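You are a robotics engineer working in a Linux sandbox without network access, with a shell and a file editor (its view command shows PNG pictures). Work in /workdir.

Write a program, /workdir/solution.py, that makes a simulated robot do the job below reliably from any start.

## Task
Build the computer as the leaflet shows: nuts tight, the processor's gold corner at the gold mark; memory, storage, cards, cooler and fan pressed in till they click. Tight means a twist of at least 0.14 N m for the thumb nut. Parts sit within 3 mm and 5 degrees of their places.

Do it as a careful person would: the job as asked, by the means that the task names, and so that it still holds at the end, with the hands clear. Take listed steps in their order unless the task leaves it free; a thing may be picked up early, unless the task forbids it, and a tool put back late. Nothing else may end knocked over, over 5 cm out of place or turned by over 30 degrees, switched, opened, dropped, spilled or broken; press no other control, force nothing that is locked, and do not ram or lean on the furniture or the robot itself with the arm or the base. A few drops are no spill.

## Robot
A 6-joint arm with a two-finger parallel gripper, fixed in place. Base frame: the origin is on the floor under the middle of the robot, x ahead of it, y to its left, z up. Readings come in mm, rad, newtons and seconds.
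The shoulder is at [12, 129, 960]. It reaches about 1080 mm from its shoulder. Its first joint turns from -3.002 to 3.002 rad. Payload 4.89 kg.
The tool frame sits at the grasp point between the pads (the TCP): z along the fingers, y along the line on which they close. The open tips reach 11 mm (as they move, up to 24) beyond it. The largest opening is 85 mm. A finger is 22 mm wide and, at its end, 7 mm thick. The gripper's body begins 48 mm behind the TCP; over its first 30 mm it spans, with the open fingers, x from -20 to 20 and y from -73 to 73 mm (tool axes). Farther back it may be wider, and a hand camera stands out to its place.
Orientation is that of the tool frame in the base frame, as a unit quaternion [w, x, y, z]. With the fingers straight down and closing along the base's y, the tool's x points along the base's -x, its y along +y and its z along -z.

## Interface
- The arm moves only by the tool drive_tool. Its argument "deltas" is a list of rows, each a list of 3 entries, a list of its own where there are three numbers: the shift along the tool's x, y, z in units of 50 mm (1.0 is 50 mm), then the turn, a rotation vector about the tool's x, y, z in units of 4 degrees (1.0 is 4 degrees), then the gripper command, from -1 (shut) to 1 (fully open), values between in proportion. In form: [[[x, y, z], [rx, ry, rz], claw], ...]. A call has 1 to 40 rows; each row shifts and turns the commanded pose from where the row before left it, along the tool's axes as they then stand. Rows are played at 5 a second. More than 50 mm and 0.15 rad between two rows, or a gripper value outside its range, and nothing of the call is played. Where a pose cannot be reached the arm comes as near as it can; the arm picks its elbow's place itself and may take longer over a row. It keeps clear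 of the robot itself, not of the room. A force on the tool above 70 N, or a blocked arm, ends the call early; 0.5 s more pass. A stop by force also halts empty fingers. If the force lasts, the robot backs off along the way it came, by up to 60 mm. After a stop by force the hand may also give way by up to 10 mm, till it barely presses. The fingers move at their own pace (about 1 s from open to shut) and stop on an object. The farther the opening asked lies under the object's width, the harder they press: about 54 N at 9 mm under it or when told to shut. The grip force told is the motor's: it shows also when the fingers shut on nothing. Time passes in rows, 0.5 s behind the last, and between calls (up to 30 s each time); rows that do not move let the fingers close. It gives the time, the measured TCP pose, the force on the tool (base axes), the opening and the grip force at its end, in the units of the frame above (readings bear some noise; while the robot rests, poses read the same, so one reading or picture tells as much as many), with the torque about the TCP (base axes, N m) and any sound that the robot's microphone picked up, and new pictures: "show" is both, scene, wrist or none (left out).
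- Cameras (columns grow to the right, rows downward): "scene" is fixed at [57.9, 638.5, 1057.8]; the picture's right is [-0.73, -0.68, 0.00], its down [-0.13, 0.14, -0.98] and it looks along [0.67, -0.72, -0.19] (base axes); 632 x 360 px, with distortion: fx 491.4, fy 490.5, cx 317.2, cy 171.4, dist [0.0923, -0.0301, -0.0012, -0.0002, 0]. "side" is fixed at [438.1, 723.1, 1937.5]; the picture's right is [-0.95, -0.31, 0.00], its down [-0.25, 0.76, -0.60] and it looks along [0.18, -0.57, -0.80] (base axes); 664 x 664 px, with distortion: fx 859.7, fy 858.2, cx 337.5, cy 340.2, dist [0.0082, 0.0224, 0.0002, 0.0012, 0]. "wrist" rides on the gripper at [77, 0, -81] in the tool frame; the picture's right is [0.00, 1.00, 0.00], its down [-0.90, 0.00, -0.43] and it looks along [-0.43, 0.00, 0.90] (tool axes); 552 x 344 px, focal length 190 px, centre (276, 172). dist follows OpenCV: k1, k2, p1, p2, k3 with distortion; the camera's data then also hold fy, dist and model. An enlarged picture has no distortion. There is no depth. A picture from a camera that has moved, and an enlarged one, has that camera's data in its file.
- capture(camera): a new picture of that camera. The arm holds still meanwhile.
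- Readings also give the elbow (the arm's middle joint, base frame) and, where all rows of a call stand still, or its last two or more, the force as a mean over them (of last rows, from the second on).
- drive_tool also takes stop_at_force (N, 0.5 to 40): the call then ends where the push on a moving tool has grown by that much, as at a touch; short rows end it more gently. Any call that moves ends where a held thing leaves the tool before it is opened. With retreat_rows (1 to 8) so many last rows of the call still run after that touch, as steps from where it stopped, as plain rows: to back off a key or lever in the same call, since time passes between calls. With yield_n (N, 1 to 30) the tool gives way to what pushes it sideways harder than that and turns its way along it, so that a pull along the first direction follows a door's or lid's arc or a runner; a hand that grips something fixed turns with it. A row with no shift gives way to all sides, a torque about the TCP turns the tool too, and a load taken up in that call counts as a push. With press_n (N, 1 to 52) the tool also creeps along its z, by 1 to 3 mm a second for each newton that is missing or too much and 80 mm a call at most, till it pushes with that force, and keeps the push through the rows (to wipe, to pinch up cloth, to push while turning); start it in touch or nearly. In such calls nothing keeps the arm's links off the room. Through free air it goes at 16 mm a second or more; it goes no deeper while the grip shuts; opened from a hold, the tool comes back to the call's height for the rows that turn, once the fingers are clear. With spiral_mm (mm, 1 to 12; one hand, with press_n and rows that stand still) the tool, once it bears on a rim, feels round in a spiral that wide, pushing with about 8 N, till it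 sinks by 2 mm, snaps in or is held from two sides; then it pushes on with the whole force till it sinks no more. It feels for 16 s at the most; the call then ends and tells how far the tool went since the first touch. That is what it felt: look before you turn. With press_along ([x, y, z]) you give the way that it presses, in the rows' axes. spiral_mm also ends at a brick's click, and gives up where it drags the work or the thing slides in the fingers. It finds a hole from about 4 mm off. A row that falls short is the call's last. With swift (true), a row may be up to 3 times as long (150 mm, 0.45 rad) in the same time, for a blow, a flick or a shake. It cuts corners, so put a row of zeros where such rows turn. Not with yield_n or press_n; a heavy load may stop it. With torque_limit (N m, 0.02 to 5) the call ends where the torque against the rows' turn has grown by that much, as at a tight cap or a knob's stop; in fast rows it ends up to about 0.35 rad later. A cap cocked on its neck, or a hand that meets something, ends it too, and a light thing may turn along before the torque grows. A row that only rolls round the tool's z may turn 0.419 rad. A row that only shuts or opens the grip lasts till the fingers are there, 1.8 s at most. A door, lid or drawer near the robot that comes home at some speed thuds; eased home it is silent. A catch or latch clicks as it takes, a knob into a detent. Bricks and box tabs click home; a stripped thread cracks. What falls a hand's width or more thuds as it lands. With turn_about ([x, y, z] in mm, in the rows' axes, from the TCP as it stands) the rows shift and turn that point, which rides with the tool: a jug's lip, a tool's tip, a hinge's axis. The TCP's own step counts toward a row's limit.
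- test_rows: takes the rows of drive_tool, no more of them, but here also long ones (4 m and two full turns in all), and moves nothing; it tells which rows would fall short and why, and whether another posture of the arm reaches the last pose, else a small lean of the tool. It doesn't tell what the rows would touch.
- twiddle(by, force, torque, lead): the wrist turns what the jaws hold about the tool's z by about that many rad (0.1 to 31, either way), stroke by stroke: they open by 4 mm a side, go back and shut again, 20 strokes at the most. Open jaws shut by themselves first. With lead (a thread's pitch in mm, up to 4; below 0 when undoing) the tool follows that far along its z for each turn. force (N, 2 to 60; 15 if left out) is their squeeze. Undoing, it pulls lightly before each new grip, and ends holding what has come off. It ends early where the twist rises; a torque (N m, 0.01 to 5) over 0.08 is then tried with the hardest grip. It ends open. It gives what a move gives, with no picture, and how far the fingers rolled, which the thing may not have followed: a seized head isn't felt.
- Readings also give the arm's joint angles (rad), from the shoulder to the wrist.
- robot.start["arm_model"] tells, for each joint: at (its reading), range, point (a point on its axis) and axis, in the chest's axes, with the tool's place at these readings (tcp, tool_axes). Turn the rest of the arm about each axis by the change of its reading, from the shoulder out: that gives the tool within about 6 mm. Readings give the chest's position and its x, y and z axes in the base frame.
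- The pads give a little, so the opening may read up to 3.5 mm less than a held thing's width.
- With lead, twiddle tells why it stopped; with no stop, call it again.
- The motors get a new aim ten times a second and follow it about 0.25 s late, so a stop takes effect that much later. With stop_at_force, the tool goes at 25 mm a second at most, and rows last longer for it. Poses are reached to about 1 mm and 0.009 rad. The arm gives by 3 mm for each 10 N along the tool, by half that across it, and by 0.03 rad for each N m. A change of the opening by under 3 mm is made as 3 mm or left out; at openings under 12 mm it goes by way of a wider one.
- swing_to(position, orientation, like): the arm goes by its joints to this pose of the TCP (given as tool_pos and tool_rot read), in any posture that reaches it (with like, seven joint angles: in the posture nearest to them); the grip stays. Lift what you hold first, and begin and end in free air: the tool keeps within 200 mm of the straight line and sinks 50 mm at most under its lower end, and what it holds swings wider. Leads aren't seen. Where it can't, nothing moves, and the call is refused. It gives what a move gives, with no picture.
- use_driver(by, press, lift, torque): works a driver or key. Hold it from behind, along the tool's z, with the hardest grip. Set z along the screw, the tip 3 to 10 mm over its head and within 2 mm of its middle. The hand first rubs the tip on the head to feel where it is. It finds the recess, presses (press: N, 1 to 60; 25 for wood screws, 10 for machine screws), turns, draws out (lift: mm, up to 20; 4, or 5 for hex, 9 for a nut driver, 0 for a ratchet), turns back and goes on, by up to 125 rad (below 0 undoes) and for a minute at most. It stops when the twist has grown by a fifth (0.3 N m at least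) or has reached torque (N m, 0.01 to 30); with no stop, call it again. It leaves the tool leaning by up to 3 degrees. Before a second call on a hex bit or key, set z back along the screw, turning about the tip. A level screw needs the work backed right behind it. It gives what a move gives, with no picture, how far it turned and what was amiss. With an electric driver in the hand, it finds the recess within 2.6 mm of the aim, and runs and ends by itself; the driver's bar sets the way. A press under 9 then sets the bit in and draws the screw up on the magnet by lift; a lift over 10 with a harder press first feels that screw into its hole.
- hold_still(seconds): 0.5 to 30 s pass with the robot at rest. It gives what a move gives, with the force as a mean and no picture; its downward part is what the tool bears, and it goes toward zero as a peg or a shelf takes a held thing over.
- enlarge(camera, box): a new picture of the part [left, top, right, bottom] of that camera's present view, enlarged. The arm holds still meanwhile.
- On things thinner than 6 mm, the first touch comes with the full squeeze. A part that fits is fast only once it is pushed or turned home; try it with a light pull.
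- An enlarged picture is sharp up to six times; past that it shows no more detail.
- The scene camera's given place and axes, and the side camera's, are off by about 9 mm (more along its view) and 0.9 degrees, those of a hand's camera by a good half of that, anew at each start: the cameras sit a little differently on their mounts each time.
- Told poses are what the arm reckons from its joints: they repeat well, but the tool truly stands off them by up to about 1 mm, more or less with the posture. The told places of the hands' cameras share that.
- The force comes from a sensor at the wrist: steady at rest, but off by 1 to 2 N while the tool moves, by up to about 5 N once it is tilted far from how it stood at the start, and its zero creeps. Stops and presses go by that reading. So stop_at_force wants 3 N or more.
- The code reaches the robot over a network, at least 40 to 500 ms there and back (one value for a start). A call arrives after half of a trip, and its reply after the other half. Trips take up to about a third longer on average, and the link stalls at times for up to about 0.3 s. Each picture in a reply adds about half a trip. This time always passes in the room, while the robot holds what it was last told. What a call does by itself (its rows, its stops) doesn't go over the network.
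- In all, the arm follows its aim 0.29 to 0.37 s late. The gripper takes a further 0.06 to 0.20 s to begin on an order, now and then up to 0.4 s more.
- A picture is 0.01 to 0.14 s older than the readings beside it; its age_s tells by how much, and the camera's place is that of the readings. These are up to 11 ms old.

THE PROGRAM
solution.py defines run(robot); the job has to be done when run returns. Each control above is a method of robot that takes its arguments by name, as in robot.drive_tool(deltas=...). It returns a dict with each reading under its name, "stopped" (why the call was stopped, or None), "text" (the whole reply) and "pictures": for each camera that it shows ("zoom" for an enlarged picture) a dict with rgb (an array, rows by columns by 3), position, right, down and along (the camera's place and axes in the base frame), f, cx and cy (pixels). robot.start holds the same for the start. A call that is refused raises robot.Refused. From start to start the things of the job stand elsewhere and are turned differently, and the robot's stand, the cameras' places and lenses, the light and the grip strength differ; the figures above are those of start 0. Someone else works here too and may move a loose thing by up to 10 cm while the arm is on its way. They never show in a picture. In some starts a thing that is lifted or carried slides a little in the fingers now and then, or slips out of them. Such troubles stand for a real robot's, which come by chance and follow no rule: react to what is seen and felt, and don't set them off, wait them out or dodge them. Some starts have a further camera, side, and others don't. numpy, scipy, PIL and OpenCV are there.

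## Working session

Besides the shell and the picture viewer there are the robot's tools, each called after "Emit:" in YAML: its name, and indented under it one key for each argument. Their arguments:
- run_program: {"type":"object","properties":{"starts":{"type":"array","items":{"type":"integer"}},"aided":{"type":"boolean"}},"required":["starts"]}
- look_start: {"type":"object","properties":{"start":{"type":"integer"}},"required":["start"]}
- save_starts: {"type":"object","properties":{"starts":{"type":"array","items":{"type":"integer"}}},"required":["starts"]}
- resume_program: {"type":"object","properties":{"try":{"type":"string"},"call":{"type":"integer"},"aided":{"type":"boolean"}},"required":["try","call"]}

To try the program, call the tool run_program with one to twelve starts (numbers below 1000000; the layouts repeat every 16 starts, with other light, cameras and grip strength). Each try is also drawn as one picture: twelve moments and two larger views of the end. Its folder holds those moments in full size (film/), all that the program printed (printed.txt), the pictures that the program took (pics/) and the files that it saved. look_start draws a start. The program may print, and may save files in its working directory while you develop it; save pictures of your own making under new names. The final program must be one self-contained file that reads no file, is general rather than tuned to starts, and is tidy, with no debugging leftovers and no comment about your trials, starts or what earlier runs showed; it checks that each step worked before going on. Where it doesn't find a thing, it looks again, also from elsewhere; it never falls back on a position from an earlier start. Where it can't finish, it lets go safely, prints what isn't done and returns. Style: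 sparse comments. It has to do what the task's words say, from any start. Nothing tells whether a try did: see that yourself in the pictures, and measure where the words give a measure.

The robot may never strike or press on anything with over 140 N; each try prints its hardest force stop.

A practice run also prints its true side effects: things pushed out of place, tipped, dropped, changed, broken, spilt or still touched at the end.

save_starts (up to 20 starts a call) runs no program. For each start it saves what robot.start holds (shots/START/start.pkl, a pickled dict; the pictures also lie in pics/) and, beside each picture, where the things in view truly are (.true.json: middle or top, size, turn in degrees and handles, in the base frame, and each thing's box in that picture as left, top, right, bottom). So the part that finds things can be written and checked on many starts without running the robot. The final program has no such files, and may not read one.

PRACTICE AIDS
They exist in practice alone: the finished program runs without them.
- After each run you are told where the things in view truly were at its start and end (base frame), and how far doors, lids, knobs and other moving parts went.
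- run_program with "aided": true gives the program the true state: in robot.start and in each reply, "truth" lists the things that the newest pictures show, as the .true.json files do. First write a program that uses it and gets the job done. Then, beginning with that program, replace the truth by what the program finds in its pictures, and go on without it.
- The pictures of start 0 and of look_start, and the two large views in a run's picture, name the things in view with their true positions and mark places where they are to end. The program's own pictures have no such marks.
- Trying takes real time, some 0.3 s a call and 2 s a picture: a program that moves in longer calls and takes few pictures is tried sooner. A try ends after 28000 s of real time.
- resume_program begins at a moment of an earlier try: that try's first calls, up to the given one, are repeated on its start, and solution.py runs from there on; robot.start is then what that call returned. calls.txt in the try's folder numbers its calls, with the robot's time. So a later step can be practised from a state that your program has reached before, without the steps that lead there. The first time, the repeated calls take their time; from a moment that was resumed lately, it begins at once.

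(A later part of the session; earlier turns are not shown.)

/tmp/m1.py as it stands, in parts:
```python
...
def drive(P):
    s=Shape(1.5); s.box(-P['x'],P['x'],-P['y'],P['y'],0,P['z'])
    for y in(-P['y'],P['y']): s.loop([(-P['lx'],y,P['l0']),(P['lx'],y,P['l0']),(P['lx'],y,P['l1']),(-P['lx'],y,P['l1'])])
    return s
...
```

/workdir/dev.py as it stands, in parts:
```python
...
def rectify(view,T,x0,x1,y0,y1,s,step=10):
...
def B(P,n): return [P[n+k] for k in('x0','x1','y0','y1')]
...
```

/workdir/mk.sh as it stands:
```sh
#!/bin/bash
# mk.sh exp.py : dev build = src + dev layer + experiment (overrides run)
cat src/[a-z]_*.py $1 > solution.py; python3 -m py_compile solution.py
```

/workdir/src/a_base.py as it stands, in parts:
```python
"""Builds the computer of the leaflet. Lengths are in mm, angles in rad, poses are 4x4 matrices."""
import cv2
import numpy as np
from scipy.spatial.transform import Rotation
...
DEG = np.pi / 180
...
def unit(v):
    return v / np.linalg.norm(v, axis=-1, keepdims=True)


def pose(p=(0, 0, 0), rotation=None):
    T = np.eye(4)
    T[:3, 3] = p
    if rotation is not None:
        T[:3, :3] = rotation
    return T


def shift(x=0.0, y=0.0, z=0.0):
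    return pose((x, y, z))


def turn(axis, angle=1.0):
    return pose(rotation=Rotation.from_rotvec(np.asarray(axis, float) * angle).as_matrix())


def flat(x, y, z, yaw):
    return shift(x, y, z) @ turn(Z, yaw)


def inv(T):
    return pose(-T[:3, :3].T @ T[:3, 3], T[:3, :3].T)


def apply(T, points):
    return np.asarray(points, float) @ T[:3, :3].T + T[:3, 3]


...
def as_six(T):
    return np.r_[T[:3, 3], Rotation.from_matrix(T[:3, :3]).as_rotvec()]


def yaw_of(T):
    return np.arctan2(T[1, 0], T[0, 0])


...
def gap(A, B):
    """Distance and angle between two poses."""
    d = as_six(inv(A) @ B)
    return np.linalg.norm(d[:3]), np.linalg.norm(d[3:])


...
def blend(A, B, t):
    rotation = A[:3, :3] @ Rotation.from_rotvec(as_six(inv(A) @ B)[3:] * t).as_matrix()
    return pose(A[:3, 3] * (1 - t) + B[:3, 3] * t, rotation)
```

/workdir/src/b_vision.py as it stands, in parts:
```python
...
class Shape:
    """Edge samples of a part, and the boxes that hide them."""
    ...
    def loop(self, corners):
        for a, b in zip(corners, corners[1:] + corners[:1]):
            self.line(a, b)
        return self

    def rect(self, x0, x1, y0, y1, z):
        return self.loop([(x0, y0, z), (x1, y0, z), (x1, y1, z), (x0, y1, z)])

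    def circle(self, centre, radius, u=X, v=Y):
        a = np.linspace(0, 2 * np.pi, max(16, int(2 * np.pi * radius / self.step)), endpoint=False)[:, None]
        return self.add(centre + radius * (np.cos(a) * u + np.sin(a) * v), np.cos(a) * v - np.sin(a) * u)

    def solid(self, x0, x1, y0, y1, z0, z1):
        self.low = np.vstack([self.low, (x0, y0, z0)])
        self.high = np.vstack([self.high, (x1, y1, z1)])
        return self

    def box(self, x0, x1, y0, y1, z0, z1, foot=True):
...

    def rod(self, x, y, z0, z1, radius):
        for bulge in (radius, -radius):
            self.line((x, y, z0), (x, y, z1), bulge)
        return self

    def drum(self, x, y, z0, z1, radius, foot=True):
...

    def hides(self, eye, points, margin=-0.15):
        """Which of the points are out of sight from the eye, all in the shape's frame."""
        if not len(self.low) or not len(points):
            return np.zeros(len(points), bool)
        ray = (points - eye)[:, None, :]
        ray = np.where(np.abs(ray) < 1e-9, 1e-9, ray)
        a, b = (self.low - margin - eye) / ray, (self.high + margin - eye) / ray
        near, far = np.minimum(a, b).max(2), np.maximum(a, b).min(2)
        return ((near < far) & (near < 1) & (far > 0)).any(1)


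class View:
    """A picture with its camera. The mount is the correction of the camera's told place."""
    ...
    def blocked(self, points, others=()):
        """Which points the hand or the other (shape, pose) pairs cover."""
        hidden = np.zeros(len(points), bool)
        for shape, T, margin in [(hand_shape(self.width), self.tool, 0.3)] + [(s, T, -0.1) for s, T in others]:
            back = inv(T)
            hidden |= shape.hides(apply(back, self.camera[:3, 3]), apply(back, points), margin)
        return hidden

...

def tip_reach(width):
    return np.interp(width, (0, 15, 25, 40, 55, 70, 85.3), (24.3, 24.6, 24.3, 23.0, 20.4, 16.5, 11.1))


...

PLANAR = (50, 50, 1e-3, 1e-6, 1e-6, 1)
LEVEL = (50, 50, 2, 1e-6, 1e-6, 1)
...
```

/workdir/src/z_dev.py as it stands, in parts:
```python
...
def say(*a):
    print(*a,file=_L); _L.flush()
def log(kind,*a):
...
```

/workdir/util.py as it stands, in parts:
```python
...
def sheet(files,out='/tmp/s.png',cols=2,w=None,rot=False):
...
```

View /tmp/s.png

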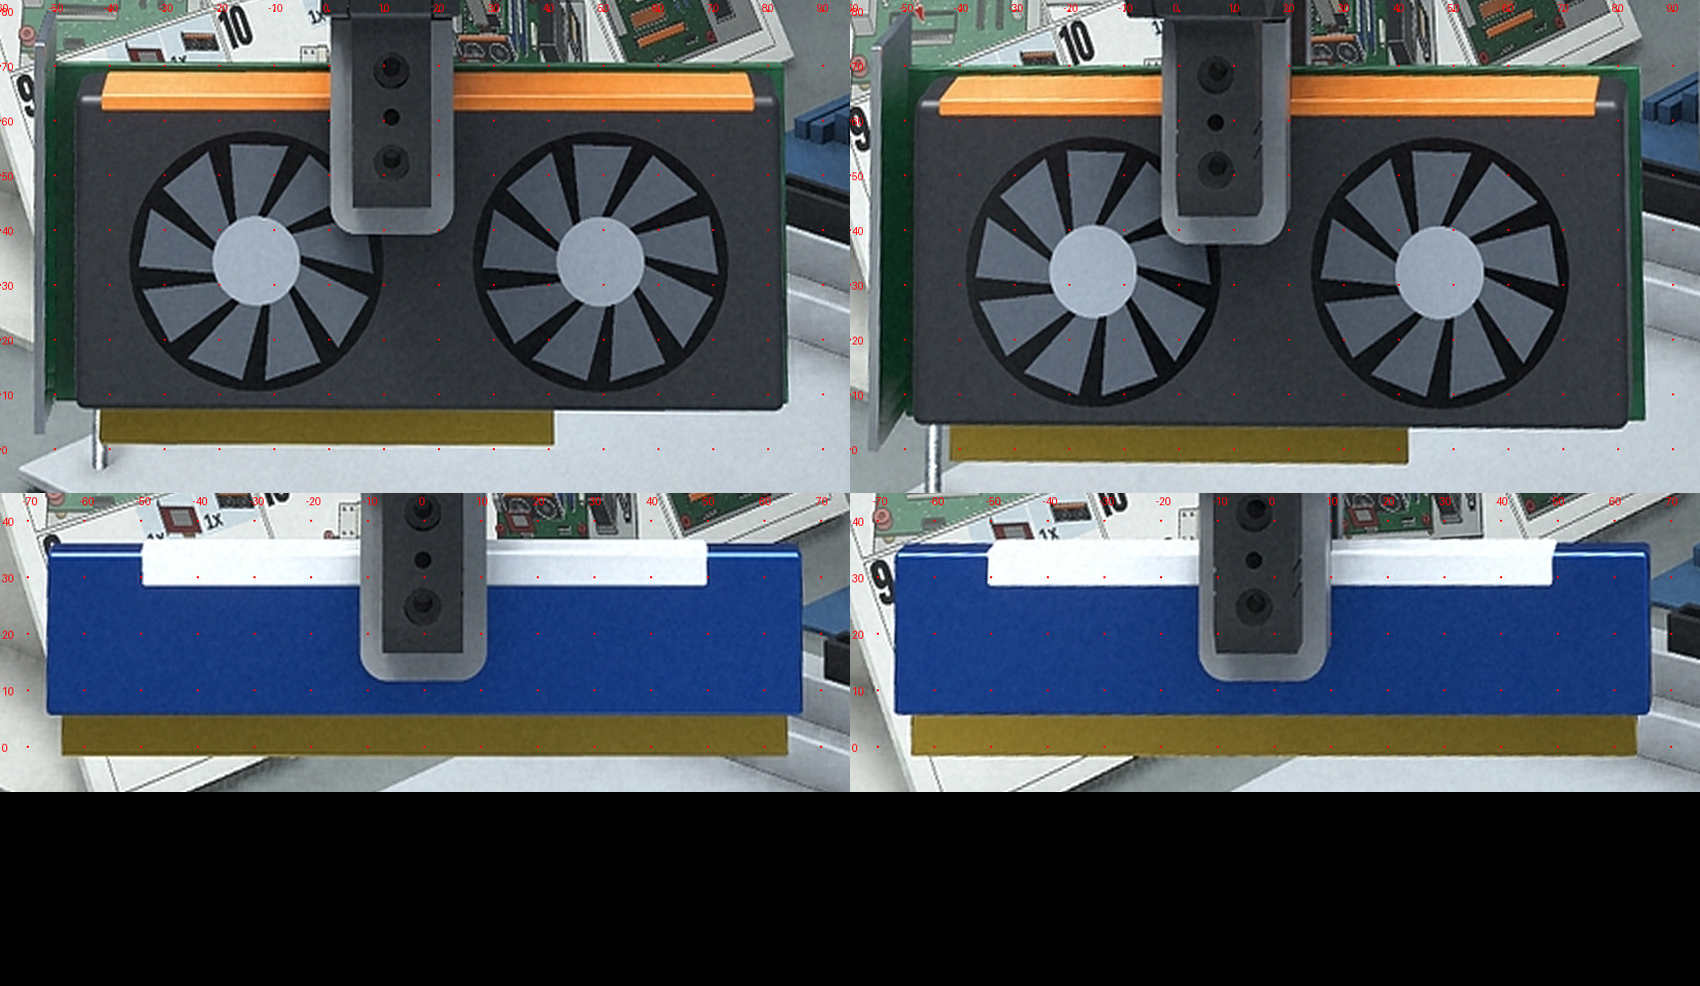

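View /tmp/s2.png

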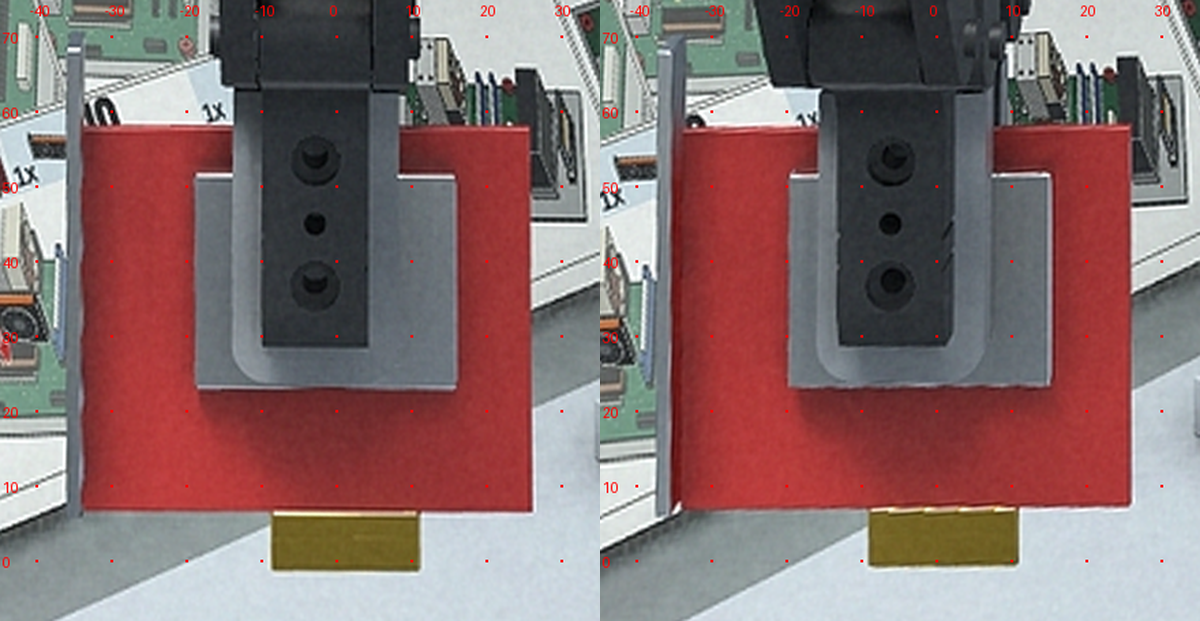

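```bash
cd /workdir
python3 - <<'E'
from dev import *
ims=[]
for n in('hand1','net2','hand0'):
    p=pickle.load(open('runs/006_start10/%s.pkl'%n,'rb')); v=View(p,p['tool'],5,np.eye(4))
    T=p['tool']@pose(rotation=np.stack([Y,Z,X],1) if n!='hand0' else np.stack([X,Z,-Y],1))
    ims.append(rectify(v,T@turn(Z,np.pi),-110,110,-40,220,2.8,20))
sheet(ims,'/tmp/s.png',3)
import pickle
for s in range(16):
    st=pickle.load(open('shots/%d/start.pkl'%s,'rb')); print(s,st['tool_pos'],st['tool_rot'],st['width'],list(st['pictures']),st['pictures']['wrist']['f'])
E
```

```text
0 [444.8, 284.7, 1085.5] [0.0, 0.0, 1.0, 0.0] 85.3 ['scene', 'wrist', 'side'] 190.2
1 [481.6, -148.9, 1080.1] [0.0, 0.0, 1.0, 0.0] 85.1 ['scene', 'wrist', 'side'] 190.2
2 [379.6, -368.7, 1045.8] [0.0, -0.001, 1.0, 0.0] 85.1 ['scene', 'wrist', 'side'] 190.2
3 [356.6, -336.9, 1048.2] [0.0, -0.001, 1.0, 0.0] 85.3 ['scene', 'wrist', 'side'] 190.2
4 [418.5, 454.1, 1018.4] [0.0, 0.0, 1.0, 0.0] 85.3 ['scene', 'wrist', 'side'] 190.2
5 [529.6, 118.7, 1054.0] [-0.001, 0.0, 1.0, 0.0] 85.1 ['scene', 'wrist', 'side'] 190.2
6 [435.8, 345.7, 1064.5] [0.001, -0.002, 1.0, -0.001] 85.3 ['scene', 'wrist', 'side'] 190.2
7 [433.7, 358.7, 978.8] [-0.001, 0.0, 1.0, -0.001] 85.1 ['scene', 'wrist', 'side'] 190.2
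8 [571.9, 67.8, 1000.2] [0.0, 0.0, 1.0, 0.0] 85.1 ['scene', 'wrist', 'side'] 190.2
9 [555.2, 75.3, 1042.0] [0.001, 0.0, 1.0, 0.0] 85.2 ['scene', 'wrist', 'side'] 190.2
10 [458.1, -335.1, 1058.3] [0.001, 0.0, 1.0, -0.001] 85.3 ['scene', 'wrist', 'side'] 190.2
11 [599.9, -198.0, 1010.2] [0.001, 0.0, 1.0, -0.001] 85.1 ['scene', 'wrist', 'side'] 190.2
12 [329.2, -344.6, 1085.2] [0.0, -0.001, 1.0, -0.001] 85.3 ['scene', 'wrist', 'side'] 190.2
13 [366.3, -329.1, 979.8] [0.001, -0.001, 1.0, -0.001] 85.2 ['scene', 'wrist', 'side'] 190.2
14 [588.0, 123.4, 1084.7] [0.0, 0.0, 1.0, 0.001] 85.2 ['scene', 'wrist', 'side'] 190.2
15 [390.4, 329.8, 1025.2] [0.0, 0.0, 1.0, 0.001] 85.3 ['scene', 'wrist', 'side'] 190.2
```

View /tmp/s.png

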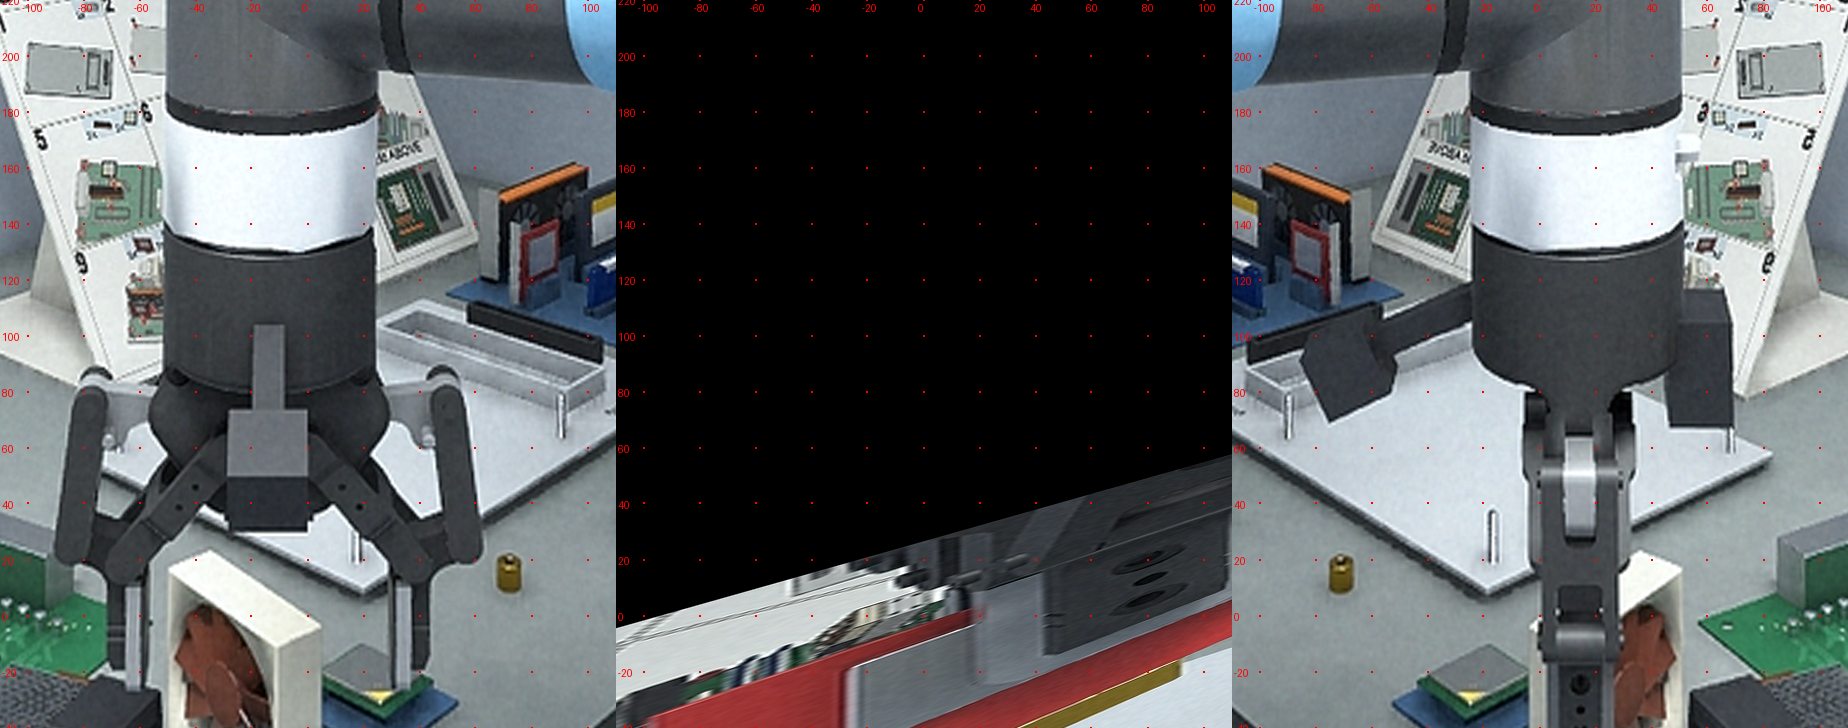

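```bash
cd /workdir; grep -n -i "reach\|limit\|stop" runs/006_start10/log.txt | cut -c1-700 | head -5; python3 - <<'E'
import pickle
st=pickle.load(open('/workdir/shots/0/start.pkl','rb')); print({k:v for k,v in st.items() if k not in('pictures','arm_model','text')}); print(st['text'])
import json
for s in range(16):
    t=json.load(open('/workdir/shots/%d/pics/000_side.true.json'%s))['things']
    print(s,[(o['name'][:4],o['centre'][:2],o['yaw'],o['tilt']) for o in t if o['name'] in('mainboard','cooler','power supply','storage module','processor')])
E
```

```text
9:  20.3 n1 at [ 822.3 -363.5  815.1] e [-0.3  0.4 -0.1] [ 1  1 -6] F [-0.4  0.4  0.2] M [-0.07 -0.07  0.  ] w 40.5 g 0 {'stop_at_force': 6} 
11:  23.9 n1 at [ 822.4 -363.2  840.3] e [ 0.   0.5 -0.3] [ 1  4 -6] F [-0.5  0.2 -1.9] M [-0.03 -0.08 -0.02] w 16.0 g 60 {'stop_at_force': 25} 
16:  32.3 n27 at [ 454.2  351.8 1023.1] e [ 1.1 -0.1 -0.1] [   -2    -4 -2965] F [-0.5 -0.1 -1.6] M [ 0.01 -0.09  0.  ] w 15.5 g 60  out of reach, approached as far as the arm can: row 2 (row 2: joint 6 at its end (1 is at the shoulder); short by 1.0 mm and 0.07 rad)
17:  33.3 n15 at [ 455.2  350.9 1022.6] e [-1.4 -1.   0.4] [   3    1 1757] F [-0.2 -0.3 -1.5] M [ 0.04 -0.05 -0.01] w 15.5 g 60  out of reach, approached as far as the arm can: row 1 (row 1: joint 6 at its end (1 is at the shoulder); short by 1.0 mm and 0.122 rad)
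18:  34.3 n21 at [ 445.8  347.  1021.4] e [ 710.2 -376.1  -76.4] [   9    3 1022] F [ 0.1  0.  -1.4] M [ 0.01 -0.01 -0.02] w 15.5 g 60  out of reach, approached as far as the arm can: row 1 (row 1: joint 6 at its end (1 is at the shoulder); short by 29.0 mm and 0.035 rad)
{'stopped': None, 'time': 0.0, 'tool_pos': [444.8, 284.7, 1085.5], 'tool_rot': [0.0, 0.0, 1.0, 0.0], 'ft_force': [0.0, 0.0, 0.0], 'wrist_torque': [0.0, 0.0, 0.0], 'width': 85.3, 'grip_force': 0.2, 'joint angles': [0.353, -0.066, 0.0, 1.782, 1.716, 1.571, 0.353], 'elbow': [31.0, -2.9, 1384.1], 'chest position': [-0.1, 0.0, 959.9], 'chest axes': [[1.0, 0.0, 0.0], [0.0, 1.0, 0.0], [0.0, 0.0, 1.0]]}
time: 0.0
tool_pos: [444.8, 284.7, 1085.5]
tool_rot: [0.0, 0.0, 1.0, 0.0]
ft_force: [0.0, 0.0, 0.0]
wrist_torque: [0.0, 0.0, 0.0]
width: 85.3
grip_force: 0.2
joint angles: [0.353, -0.066, 0.0, 1.782, 1.716, 1.571, 0.353]
elbow: [31.0, -2.9, 1384.1]
chest position: [-0.1, 0.0, 959.9]
chest axes: [[1.0, 0.0, 0.0], [0.0, 1.0, 0.0], [0.0, 0.0, 1.0]]
0 [('main', [851.0, 225.0], -84.0, 0), ('proc', [652.0, 125.0], -90.0, 0), ('powe', [701.0, -425.0], 13.0, 0), ('stor', [609.0, -459.0], -92.0, 0), ('cool', [653.0, 321.0], -112.0, 90)]
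1 [('main', [949.0, 264.0], 112.0, 0), ('proc', [652.0, 125.0], -90.0, 0), ('powe', [684.0, -389.0], -41.0, 0), ('stor', [711.0, -518.0], -119.0, 0), ('cool', [656.0, 338.0], -162.0, 90)]
2 [('main', [887.0, 130.0], -91.0, 0), ('proc', [702.0, 25.0], -90.0, 0), ('powe', [767.0, -541.0], 22.0, 0), ('stor', [670.0, -594.0], -51.0, 0), ('cool', [687.0, 196.0], 99.0, 90)]
3 [('main', [943.0, 159.0], -95.0, 0), ('proc', [602.0, 25.0], -90.0, 0), ('powe', [637.0, -608.0], 74.0, 0), ('stor', [654.0, -446.0], 1.0, 0), ('cool', [687.0, 180.0], -8.0, 90)]
4 [('main', [917.0, 259.0], -93.0, 0), ('proc', [702.0, 175.0], -90.0, 0), ('powe', [779.0, -369.0], 3.0, 0), ('stor', [697.0, -374.0], -74.0, 0), ('cool', [702.0, 377.0], -57.0, 90)]
5 [('main', [795.0, 224.0], -178.0, 0), ('proc', [552.0, 75.0], -90.0, 0), ('powe', [635.0, -432.0], 0.0, 0), ('stor', [557.0, -556.0], 155.0, 0), ('cool', [513.0, 170.0], 96.0, 90)]
6 [('main', [937.0, 210.0], -90.0, 0), ('proc', [752.0, 125.0], -90.0, 0), ('powe', [815.0, -406.0], 11.0, 0), ('stor', [723.0, -532.0], 13.0, 0), ('cool', [745.0, 275.0], -177.0, 90)]
7 [('main', [763.0, 260.0], 163.0, 0), ('proc', [552.0, 125.0], -90.0, 0), ('powe', [580.0, -421.0], -50.0, 0), ('stor', [512.0, -127.0], 71.0, 0), ('cool', [537.0, 278.0], 75.0, 90)]
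8 [('main', [824.0, 144.0], 176.0, 0), ('proc', [552.0, 25.0], -90.0, 0), ('powe', [624.0, -494.0], -169.0, 0), ('stor', [561.0, -633.0], 149.0, 0), ('cool', [545.0, 254.0], 122.0, 90)]
9 [('main', [859.0, 116.0], 11.0, 0), ('proc', [652.0, 25.0], -90.0, 0), ('powe', [707.0, -530.0], 0.0, 0), ('stor', [630.0, -566.0], -79.0, 0), ('cool', [662.0, 199.0], -84.0, 0)]
10 [('main', [760.0, 324.0], 101.0, 0), ('proc', [552.0, 175.0], -90.0, 0), ('powe', [606.0, -382.0], -3.0, 0), ('stor', [518.0, -452.0], 76.0, 0), ('cool', [564.0, 369.0], -166.0, 90)]
11 [('main', [846.0, 139.0], -89.0, 0), ('proc', [552.0, 25.0], -90.0, 0), ('powe', [615.0, -476.0], -1.0, 0), ('stor', [534.0, -622.0], 52.0, 0), ('cool', [659.0, 185.0], 156.0, 90)]
12 [('main', [738.0, -246.0], 50.0, 0), ('proc', [514.0, -196.0], -135.0, 0), ('powe', [115.0, -607.0], -42.0, 0), ('stor', [208.0, -821.0], 139.0, 0), ('cool', [662.0, -44.0], 155.0, 90)]
13 [('main', [924.0, 149.0], -95.0, 0), ('proc', [702.0, 75.0], -90.0, 0), ('powe', [756.0, -489.0], 3.0, 0), ('stor', [685.0, -499.0], -73.0, 0), ('cool', [685.0, 314.0], 171.0, 90)]
14 [('main', [938.0, 255.0], -16.0, 0), ('proc', [652.0, 125.0], -90.0, 0), ('powe', [705.0, -428.0], 3.0, 0), ('stor', [620.0, -397.0], -161.0, 0), ('cool', [722.0, 346.0], -93.0, 0)]
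15 [('main', [833.0, 211.0], -86.0, 0), ('proc', [552.0, 75.0], -90.0, 0), ('powe', [605.0, -561.0], 6.0, 0), ('stor', [581.0, -419.0], -136.0, 0), ('cool', [520.0, 308.0], -11.0, 90)]
```

```bash
cd /workdir; python3 - <<'E'
import re
s=open('src/b_vision.py').read()
a=s.index('def tip_reach'); b=s.index('PLANAR =')
s=s[:a]+s[b:]
s=s.replace('''    def rod(self''','''    def walls(self, x, y, dx, dy, wall, z0, z1):
        """A rim around an opening that reaches dx and dy either way from (x, y)."""
        x0, x1, y0, y1 = x - dx - wall, x + dx + wall, y - dy - wall, y + dy + wall
        self.rect(x0, x1, y0, y1, z1).rect(x0, x1, y0, y1, z0).rect(x - dx, x + dx, y - dy, y + dy, z1)
        self.solid(x0, x - dx, y0, y1, z0, z1).solid(x + dx, x1, y0, y1, z0, z1)
        return self.solid(x0, x1, y0, y - dy, z0, z1).solid(x0, x1, y + dy, y1, z0, z1)

    def rod(self''')
s=s.replace('''    def hides(self''','''    def boxes(self, T):
        """Rows of centre, three axes and half sizes, for the solids at this pose."""
        axes = np.broadcast_to(T[:3, :3].T, (len(self.low), 3, 3))
        centres, halves = apply(T, (self.low + self.high) / 2), (self.high - self.low) / 2
        return np.concatenate([centres[:, None], axes, halves[:, None]], 1)

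    def hides(self''')
open('src/b_vision.py','w').write(s)
E
cat > src/c_parts.py <<'E'
# ---------------------------------------------------------------- the parts

STUDS = [(-99, -94), (99, -94), (99, 94), (-99, 94)]
TRAY_HEIGHT, STUD_TOP, SPACER_HEIGHT, BOARD_TOP = 10.0, 27.0, 14.0, 1.6
BAY, DRIVE_SLOT = (152.5, 0), (207.6, 0)
SOCKET, STORAGE_FRAME, LONG_SLOT, SHORT_SLOT = (-20, 35), (-25, -31.2), (-29.8, -56.3), (-39.9, -97.3)
MEMORY_SLOTS = [(50.3, 25.8), (75.3, 25.8)]


def tray_shape():
    s = Shape(3).rect(-117.5, 226.6, -113, 113, 0).solid(-117.5, 226.6, -113, 113, -TRAY_HEIGHT, 0)
    for x, y in STUDS:
        s.rod(x, y, 1, STUD_TOP - 2, 2.4).solid(x - 2, x + 2, y - 2, y + 2, 0, STUD_TOP)
    return s.walls(*BAY, 20.7, 75.6, 2.9, 0, 16).walls(*DRIVE_SLOT, 4.1, 50.6, 2.5, 0, 18)


def rack_shape():
    s = Shape(3).rect(-95, 95, -85, 85, 0).solid(-95, 95, -85, 85, -3, 0)
    return s


def board_shape():
    s = Shape().rect(-110, 110, -105, 105, BOARD_TOP).solid(-110, 110, -105, 105, 0, BOARD_TOP)
    for x, y in STUDS:
        s.circle((x, y, BOARD_TOP), 3.1)
    s.box(-109.1, -85.3, -44.7, 54.3, BOARD_TOP, 30.7).box(94.3, 105.4, -30, 30, BOARD_TOP, 15.1)
    s.box(36.3, 66, -92.3, -82.3, BOARD_TOP, 9)
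    x, y = SOCKET
    s.box(x - 22.6, x + 22.6, y - 26.9, y + 26.9, BOARD_TOP, 4.2).rect(x - 17.1, x + 17.1, y - 20.6, y + 20.6, 4.7)
    s.rect(x - 5, x + 5, y - 6.1, y + 6.1, 4.7)
    for side in (-34, 34):
        s.drum(x + side, y, BOARD_TOP, 15, 4.9).rod(x + side, y, 15, 24, 2.5)
        s.solid(x + side - 2, x + side + 2, y - 2, y + 2, 15, 26)
    for k in range(8):
        s.circle((-74, 72 - 11 * k, 9.1), 2.9).solid(-76.3, -71.7, 69.7 - 11 * k, 74.3 - 11 * k, BOARD_TOP, 9.1)
    s.walls(*STORAGE_FRAME, 40.5, 11.5, 2, BOARD_TOP, 4)
    s.walls(*LONG_SLOT, 42.5, 1.3, 2.5, BOARD_TOP, 7.8).walls(*SHORT_SLOT, 10.4, 1.2, 2.4, BOARD_TOP, 7.8)
    for slot in MEMORY_SLOTS:
        s.walls(*slot, 1.1, 64.3, 2.5, BOARD_TOP, 8.1)
    return s


def ring_shape(radius, height, bore):
    return Shape(1).drum(0, 0, 0, height, radius).circle((0, 0, height), bore)


def processor_shape():
    return Shape(1).box(-18.6, 18.6, -22.5, 22.5, 0, 1.2).box(-15.5, 15.5, -18.2, 18.2, 1.2, 4.2)


def storage_shape():
    return Shape(1.5).box(-40, 40, -11, 11, 0, 14)


def memory_shape():
    s = Shape(1.5).box(-66.3, 66.3, -2.8, 2.8, 7, 35.5).box(-50, 50, -3.1, 3.1, 29.5, 36)
    return s.box(-64, 64, -0.7, 0.7, 0, 7)


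def cooler_shape():
    s = Shape().box(-20, 20, -22, 22, 0, 5.8).box(-42, 42, -9, 9, 5.8, 8.7).box(-20, 20, -41.4, 41.4, 31.3, 105)
    s.box(20, 48.9, -43, 43, 26.8, 29.8).solid(-11, 11, -20, 20, 8.7, 31.3)
    for side in (-1, 1):
        s.circle((34 * side, 0, 5.8), 3.1).circle((34 * side, 0, 8.7), 3.1)
        s.box(20, 48.9, *sorted((40.5 * side, 43 * side)), 29.8, 64.3, foot=False)
        s.box(46.2, 48.9, *sorted((34.7 * side, 40.5 * side)), 29.8, 64.3, foot=False)
    return s


def fan_shape():
    s = Shape().box(-12.5, 12.5, -39.7, 39.7, -39.7, 39.7)
    return s.circle((-12.5, 0, 0), 37.7, Y, Z).circle((12.5, 0, 0), 37.7, Y, Z)


def graphics_shape():
    s = Shape(1.5).box(-50, 85, -0.8, 0.8, 8, 68).box(-44.5, 81.5, -15.5, -0.8, 10, 68).rect(-40, 78, -15.4, -3, 68.2)
    return s.box(-52, -50, -17.2, 1.5, 8, 77).box(-42, 42, -0.8, 0.8, 0, 8)


def network_shape():
    s = Shape(1).box(-35, 25, -0.8, 0.8, 8, 58).box(-20, 15, -3.8, -0.8, 25, 53)
    return s.box(-37, -35, -5.8, 1.8, 8, 70).box(-10, 10, -0.8, 0.8, 0, 8)


def drive_shape():
    s = Shape(1.5).box(-49.8, 49.8, -3.5, 3.5, 0, 69.7)
    for y in (-3.5, 3.5):
        s.loop([(-35.3, y, 24.7), (35.3, y, 24.7), (35.3, y, 61.5), (-35.3, y, 61.5)])
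    return s


def supply_shape():
    return Shape().box(-19.7, 19.7, -74.8, 74.8, 0, 81.7)


E
cat > src/d_arm.py <<'E'
# ---------------------------------------------------------------- the arm

CAMERA = pose((77.1, 0, -81.7), [[0, -0.90288, -0.42989], [1, 0, 0], [0, -0.42989, 0.90288]])
DOWN = pose(rotation=np.diag([-1.0, 1, -1]))
SHOULDER = np.array([60.0, 0, 960])
UPPER_ARM, FOREARM, WRIST_SIDE, WRIST_AHEAD, WRIST_TO_TCP = 425.0, 392.0, 134.0, 100.0, 242.0
FULL_OPEN = 85.0


def hand(yaw, tilt=0.0):
    """The tool's turn with the camera looking toward yaw and the fingers leaning that way by tilt."""
    return turn(Z, yaw) @ turn(Y, -tilt) @ DOWN


def tip_reach(width):
    return np.interp(width, (0, 15, 25, 40, 55, 70, 85.3), (24.3, 24.6, 24.3, 23.0, 20.4, 16.5, 11.1))


@functools.lru_cache(None)
def hand_shape(width):
    s, half, tip = Shape(), width / 2, tip_reach(width)
    bent = 0.8 * (1 - width / FULL_OPEN)
    knuckle = 37 + 31.5 * np.cos(bent) + 4 * np.sin(bent), -93 + 31.5 * np.sin(bent) - 4 * np.cos(bent)
    joint = half + 32, tip - 49
    middle = (joint[0] + knuckle[0]) / 2, (joint[1] + knuckle[1]) / 2
    for x, inner, outer, back, front in (
            (6, half, half + 7.3, tip - 38, tip), (9.3, half, half + 7.3, tip - 38, tip - 1.7),
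            (11, half, half + 7.3, tip - 38, tip - 5), (7.5, half + 7, half + 14.5, tip - 42, tip - 6),
            (14, half + 1, half + 20, tip - 50, tip - 37), (19.5, half + 1, joint[0], tip - 60, tip - 42)):
        s.solid(-x, x, inner, outer, back, front).solid(-x, x, -outer, -inner, back, front)
    for y, back, front in ((max(joint[0], middle[0]), middle[1], -48),
                           (max(knuckle[0], middle[0]), knuckle[1] - 7, min(middle[1] + 5, -48))):
        s.solid(-20, 20, -y, y, back, front)
    s.solid(-39, 39, -28, 28, -290, -88).solid(-28, 28, -42, 42, -290, -70)
    return s.solid(-57, -28, -25, 25, -135, -80)


CAMERA_BODY = Shape().solid(63, 102, -17, 17, -123, -77).solid(30, 70, -8, 8, -138, -105)


def posture(T):
    """Joint angles, spare reach, and the elbow and wrist points for a tool pose; None if out of reach."""
    z = T[:3, 2]
    wrist = T[:3, 3] - WRIST_TO_TCP * z - SHOULDER
    radius = np.hypot(*wrist[:2])
    if radius < 2 * WRIST_SIDE:
        return None
    pan = np.arctan2(wrist[1], wrist[0]) - np.arcsin(WRIST_SIDE / radius)
    out, left = np.array([np.cos(pan), np.sin(pan), 0]), np.array([-np.sin(pan), np.cos(pan), 0])
    if abs(z @ left) > 0.93:
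        return None
    ahead = unit(cross(z, left))
    inner = wrist - WRIST_AHEAD * ahead - WRIST_SIDE * left
    span = np.linalg.norm(inner)
    spare = UPPER_ARM + FOREARM - span
    if spare < 1 or span < 200:
        return None
    bend = np.arccos((span ** 2 - UPPER_ARM ** 2 - FOREARM ** 2) / (2 * UPPER_ARM * FOREARM))
    lift = np.arctan2(inner @ out, inner[2]) - np.arctan2(FOREARM * np.sin(bend), UPPER_ARM + FOREARM * np.cos(bend))
    pitch = lift + bend + np.arctan2(ahead[2], ahead @ out)
    roll = np.arctan2(T[:3, 1] @ ahead, T[:3, 1] @ cross(ahead, z))
    if not -0.6 < pitch < 4.2:
        return None
    elbow = UPPER_ARM * (np.sin(lift) * out + np.cos(lift) * Z)
    joints = np.array([pan, lift, bend, pitch, np.arccos(z @ left), roll])
    return joints, spare, SHOULDER + np.array([elbow, inner, inner + WRIST_SIDE * left, wrist])


def tool_pose(joints):
    pan, lift, bend, pitch, swing, roll = joints
    out, left = np.array([np.cos(pan), np.sin(pan), 0]), np.array([-np.sin(pan), np.cos(pan), 0])
    upper, fore = (np.sin(a) * out + np.cos(a) * Z for a in (lift, lift + bend))
    ahead = np.cos(pitch - lift - bend) * out + np.sin(pitch - lift - bend) * Z
    z = np.cos(swing) * left + np.sin(swing) * cross(left, ahead)
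    y = np.sin(roll) * ahead + np.cos(roll) * cross(ahead, z)
    wrist = SHOULDER + UPPER_ARM * upper + FOREARM * fore + WRIST_SIDE * left + WRIST_AHEAD * ahead
    return pose(wrist + WRIST_TO_TCP * z, np.stack([cross(y, z), y, z], 1))


def reachable(T, spare=4.0):
    found = posture(T)
    return found is not None and found[1] >= spare and abs(found[0][5]) < 2.95


def between(A, B, step=44.0, angle=0.13):
    """Poses on the straight line from A to B, without A."""
    distance, turned = gap(A, B)
    count = max(1, int(np.ceil(max(distance / step, turned / angle))))
    return [blend(A, B, t) for t in np.arange(1, count + 1) / count]


def sweep(A, B):
    """Poses from A to B with all joints turning evenly."""
    a, b = posture(A)[0], posture(B)[0]
    coarse = [tool_pose(a + t * (b - a)) for t in np.linspace(0, 1, 7)]
    count = max(1, int(np.ceil(6 * max(np.max(np.divide(gap(P, Q), (44, 0.13))) for P, Q in zip(coarse, coarse[1:])))))
    return [tool_pose(a + t * (b - a)) for t in np.arange(1, count + 1) / count]


def lifted(T, height):
    """T raised by height, and drawn in toward the robot as far as its reach needs."""
    inward = -unit((T[:3, 3] - SHOULDER) * (1, 1, 0))
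    for pull in range(0, 260, 8):
        up = shift(*(inward * pull + Z * height)) @ T
        found = posture(up)
        if found is not None and found[1] >= 3:
            return up
    return None


def robot_boxes(T, width):
    points = posture(T)[2]
    links = []
    for a, b in zip(points, points[1:]):
        along = unit(b - a)
        across = unit(cross(along, (0.1, 0.2, 1)))
        links.append([(a + b) / 2, along, across, cross(along, across), (np.linalg.norm(b - a) / 2 + 45, 48, 48)])
    return np.concatenate([hand_shape(round(width)).boxes(T), CAMERA_BODY.boxes(T), links])


def clearance(A, B, most=30.0):
    """A lower bound of the distance between two sets of boxes, negative where they overlap."""
    offset = B[None, :, 0] - A[:, None, 0]
    outside = np.maximum(np.abs(np.einsum('abk,bjk->abj', offset, B[:, 1:4])) - B[:, 4], 0)
    i, j = np.nonzero(np.linalg.norm(outside, axis=2) < most + np.linalg.norm(A[:, 4], axis=1)[:, None])
    if not len(i):
        return most
    a, b = A[i, 1:4], B[j, 1:4]
    crossed = np.cross(a[:, :, None], b[:, None]).reshape(-1, 9, 3)
    axes = np.concatenate([a, b, crossed / (np.linalg.norm(crossed, axis=2, keepdims=True) + 1e-9)], 1)
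    spans = np.concatenate([a * A[i, 4, :, None], b * B[j, 4, :, None]], 1)
    apart = np.abs(axes @ offset[i, j, :, None])[..., 0] - np.abs(axes @ spans.transpose(0, 2, 1)).sum(2)
    return min(most, np.where(np.abs(axes).sum(2) > 0.5, apart, -np.inf).max(1).min())


class Arm:
    """Tracks the commanded pose (aim) beside the measured one (at)."""

    def __init__(self, robot):
        self.robot = robot
        self.mount = np.eye(4)
        self.clicks = 0
        self.read(robot.start)
        self.aim = self.at.copy()
        self.opening = FULL_OPEN if self.width > 80 else 0.0 if self.grip_force > 10 else self.width

    def read(self, reply):
        w, x, y, z = reply['tool_rot']
        self.at = pose(reply['tool_pos'], Rotation.from_quat([x, y, z, w]).as_matrix())
        self.width, self.text, self.stopped = reply['width'], reply['text'], reply['stopped']
        self.force = np.array(reply.get('mean force', reply['ft_force']))
        self.torque, self.grip_force = np.array(reply['wrist_torque']), reply['grip_force']
        self.clicks += any('heard' in line and 'click' in line for line in self.text.splitlines())

    def play(self, path, **options):
        """Drives through the poses; False if something stopped it."""
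        for first in range(0, len(path), 40):
            part = [self.aim] + path[first:first + 40]
            steps = [as_six(inv(A) @ B) for A, B in zip(part, part[1:])]
            claw = float(np.clip(2 * self.opening / FULL_OPEN - 1, -1, 1))
            rows = [[(s[:3] / 50).tolist(), (s[3:] / (4 * DEG)).tolist(), claw] for s in steps]
            self.read(self.robot.drive_tool(deltas=rows, **options))
            log('play', self, part, options)  # dev
            self.aim = part[-1]
            if self.stopped or 'out of reach' in self.text:
                self.aim = self.at.copy()
                if "on the row's line" in self.text:
                    fine = [T for A, B in zip(part, part[1:]) for T in between(A, B, 0.2, 0.002)]
                    self.aim = min(fine, key=lambda T: np.dot(gap(T, self.at), (1, 30)))
                return False
        return True

    def line(self, *targets, step=44.0, angle=0.13, rest=0, **options):
        path = [self.aim]
        for T in targets:
            path += between(path[-1], T, step, angle)
        return self.play(path[1:] + path[-1:] * rest, **options)

    def grip(self, opening):
        self.opening = float(np.clip(opening, 0, FULL_OPEN))
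        self.play([self.aim] * 2)

    def look(self, zoom=1.0, at=(276, 172)):
        """A picture from the hand's camera, enlarged about a pixel."""
        if zoom <= 1.02:
            picture = self.robot.capture(camera='wrist')['pictures']['wrist']
        else:
            half = np.array([276, 172]) / zoom
            at = np.clip(at, half, np.array([552, 344]) - half)
            picture = self.robot.enlarge(camera='wrist', box=np.r_[at - half, at + half].tolist())['pictures']['zoom']
        view = View(picture, self.at, self.width, self.mount)
        log('look', self, view)  # dev
        return view


E
python3 - <<'E'
s=open('/workdir/src/a_base.py').read()
s=s.replace("import cv2\n","import functools\n\nimport cv2\n").replace('''def pose(p=''','''def cross(a, b):
    return np.array([a[1] * b[2] - a[2] * b[1], a[2] * b[0] - a[0] * b[2], a[0] * b[1] - a[1] * b[0]])


def pose(p=''')
open('/workdir/src/a_base.py','w').write(s)
s=open('/workdir/src/b_vision.py').read()
s=s.replace("hand_shape(self.width)","hand_shape(round(self.width))")
open('/workdir/src/b_vision.py','w').write(s)
E
cat > exp/e2.py <<'E'
LAY={444.8:(0,0),481.6:(0,0),379.6:(50,-100),356.6:(-50,-100),418.5:(50,50),529.6:(-100,-50),435.8:(100,0),433.7:(-100,0),571.9:(-100,-100),555.2:(0,-100),458.1:(-100,50),599.9:(-100,-100),329.2:None,366.3:(50,-50),588.0:(0,0),390.4:(-100,-50)}
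def truetray(robot):
    k=min(LAY,key=lambda k:abs(k-robot.start['tool_pos'][0])); o=LAY[k]
    if o is None: return flat(514,-196,750,-135*DEG)@shift(181,170,0)
    return flat(821.9+o[0],-56.2+o[1],750,-90*DEG)
def run(robot):
    a=Arm(robot); tray=truetray(robot); pickle.dump(tray,open('tray.pkl','wb'))
    def go(T):
        T=lifted(T,0); p=sweep(a.aim,T); a.play(p+[T]*2)
    go(shift(520,-80,1130)@hand(0,10*DEG)); a.look()
    for u in(138,276,414): a.look(2,(u,140))
    yaw=yaw_of(tray)+np.pi/2
    for x in(400,150,-100,-350):
        go(shift(*apply(tray,(x,-115,320)))@hand(yaw,8*DEG)); a.look(1.7,(276,120))
    for dy,t in((-80,25),(0,25),(80,25),(170,-25)):
        R=hand(yaw+dy*DEG,0); R=turn(Z,yaw)@turn(Y,-20*DEG if dy else 0)@turn(Z,-yaw)@R
        T=shift(*apply(tray,(50,-10,0)))@R@shift(z=-190)
        if not reachable(T): say('unreach',dy)
        go(T); a.look(1.3)
E
./mk.sh exp/e2.py; python3 - <<'E'
from dev import *
T=shift(800,100,800)@hand(1,.4); print(gap(T,tool_pose(posture(T)[0])))
ob=np.concatenate([board_shape().boxes(shift(800,100,740)),tray_shape().boxes(shift(800,-100,750))])
t=time.time()
for i in range(100): c=clearance(robot_boxes(T,30),ob)
print(c,(time.time()-t)*10,'ms',len(ob))
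E
```

```text
(np.float64(3.410605131648481e-13), np.float64(1.8267632170953323e-16))
21.543146679812637 0.33872127532958984 ms 56
```

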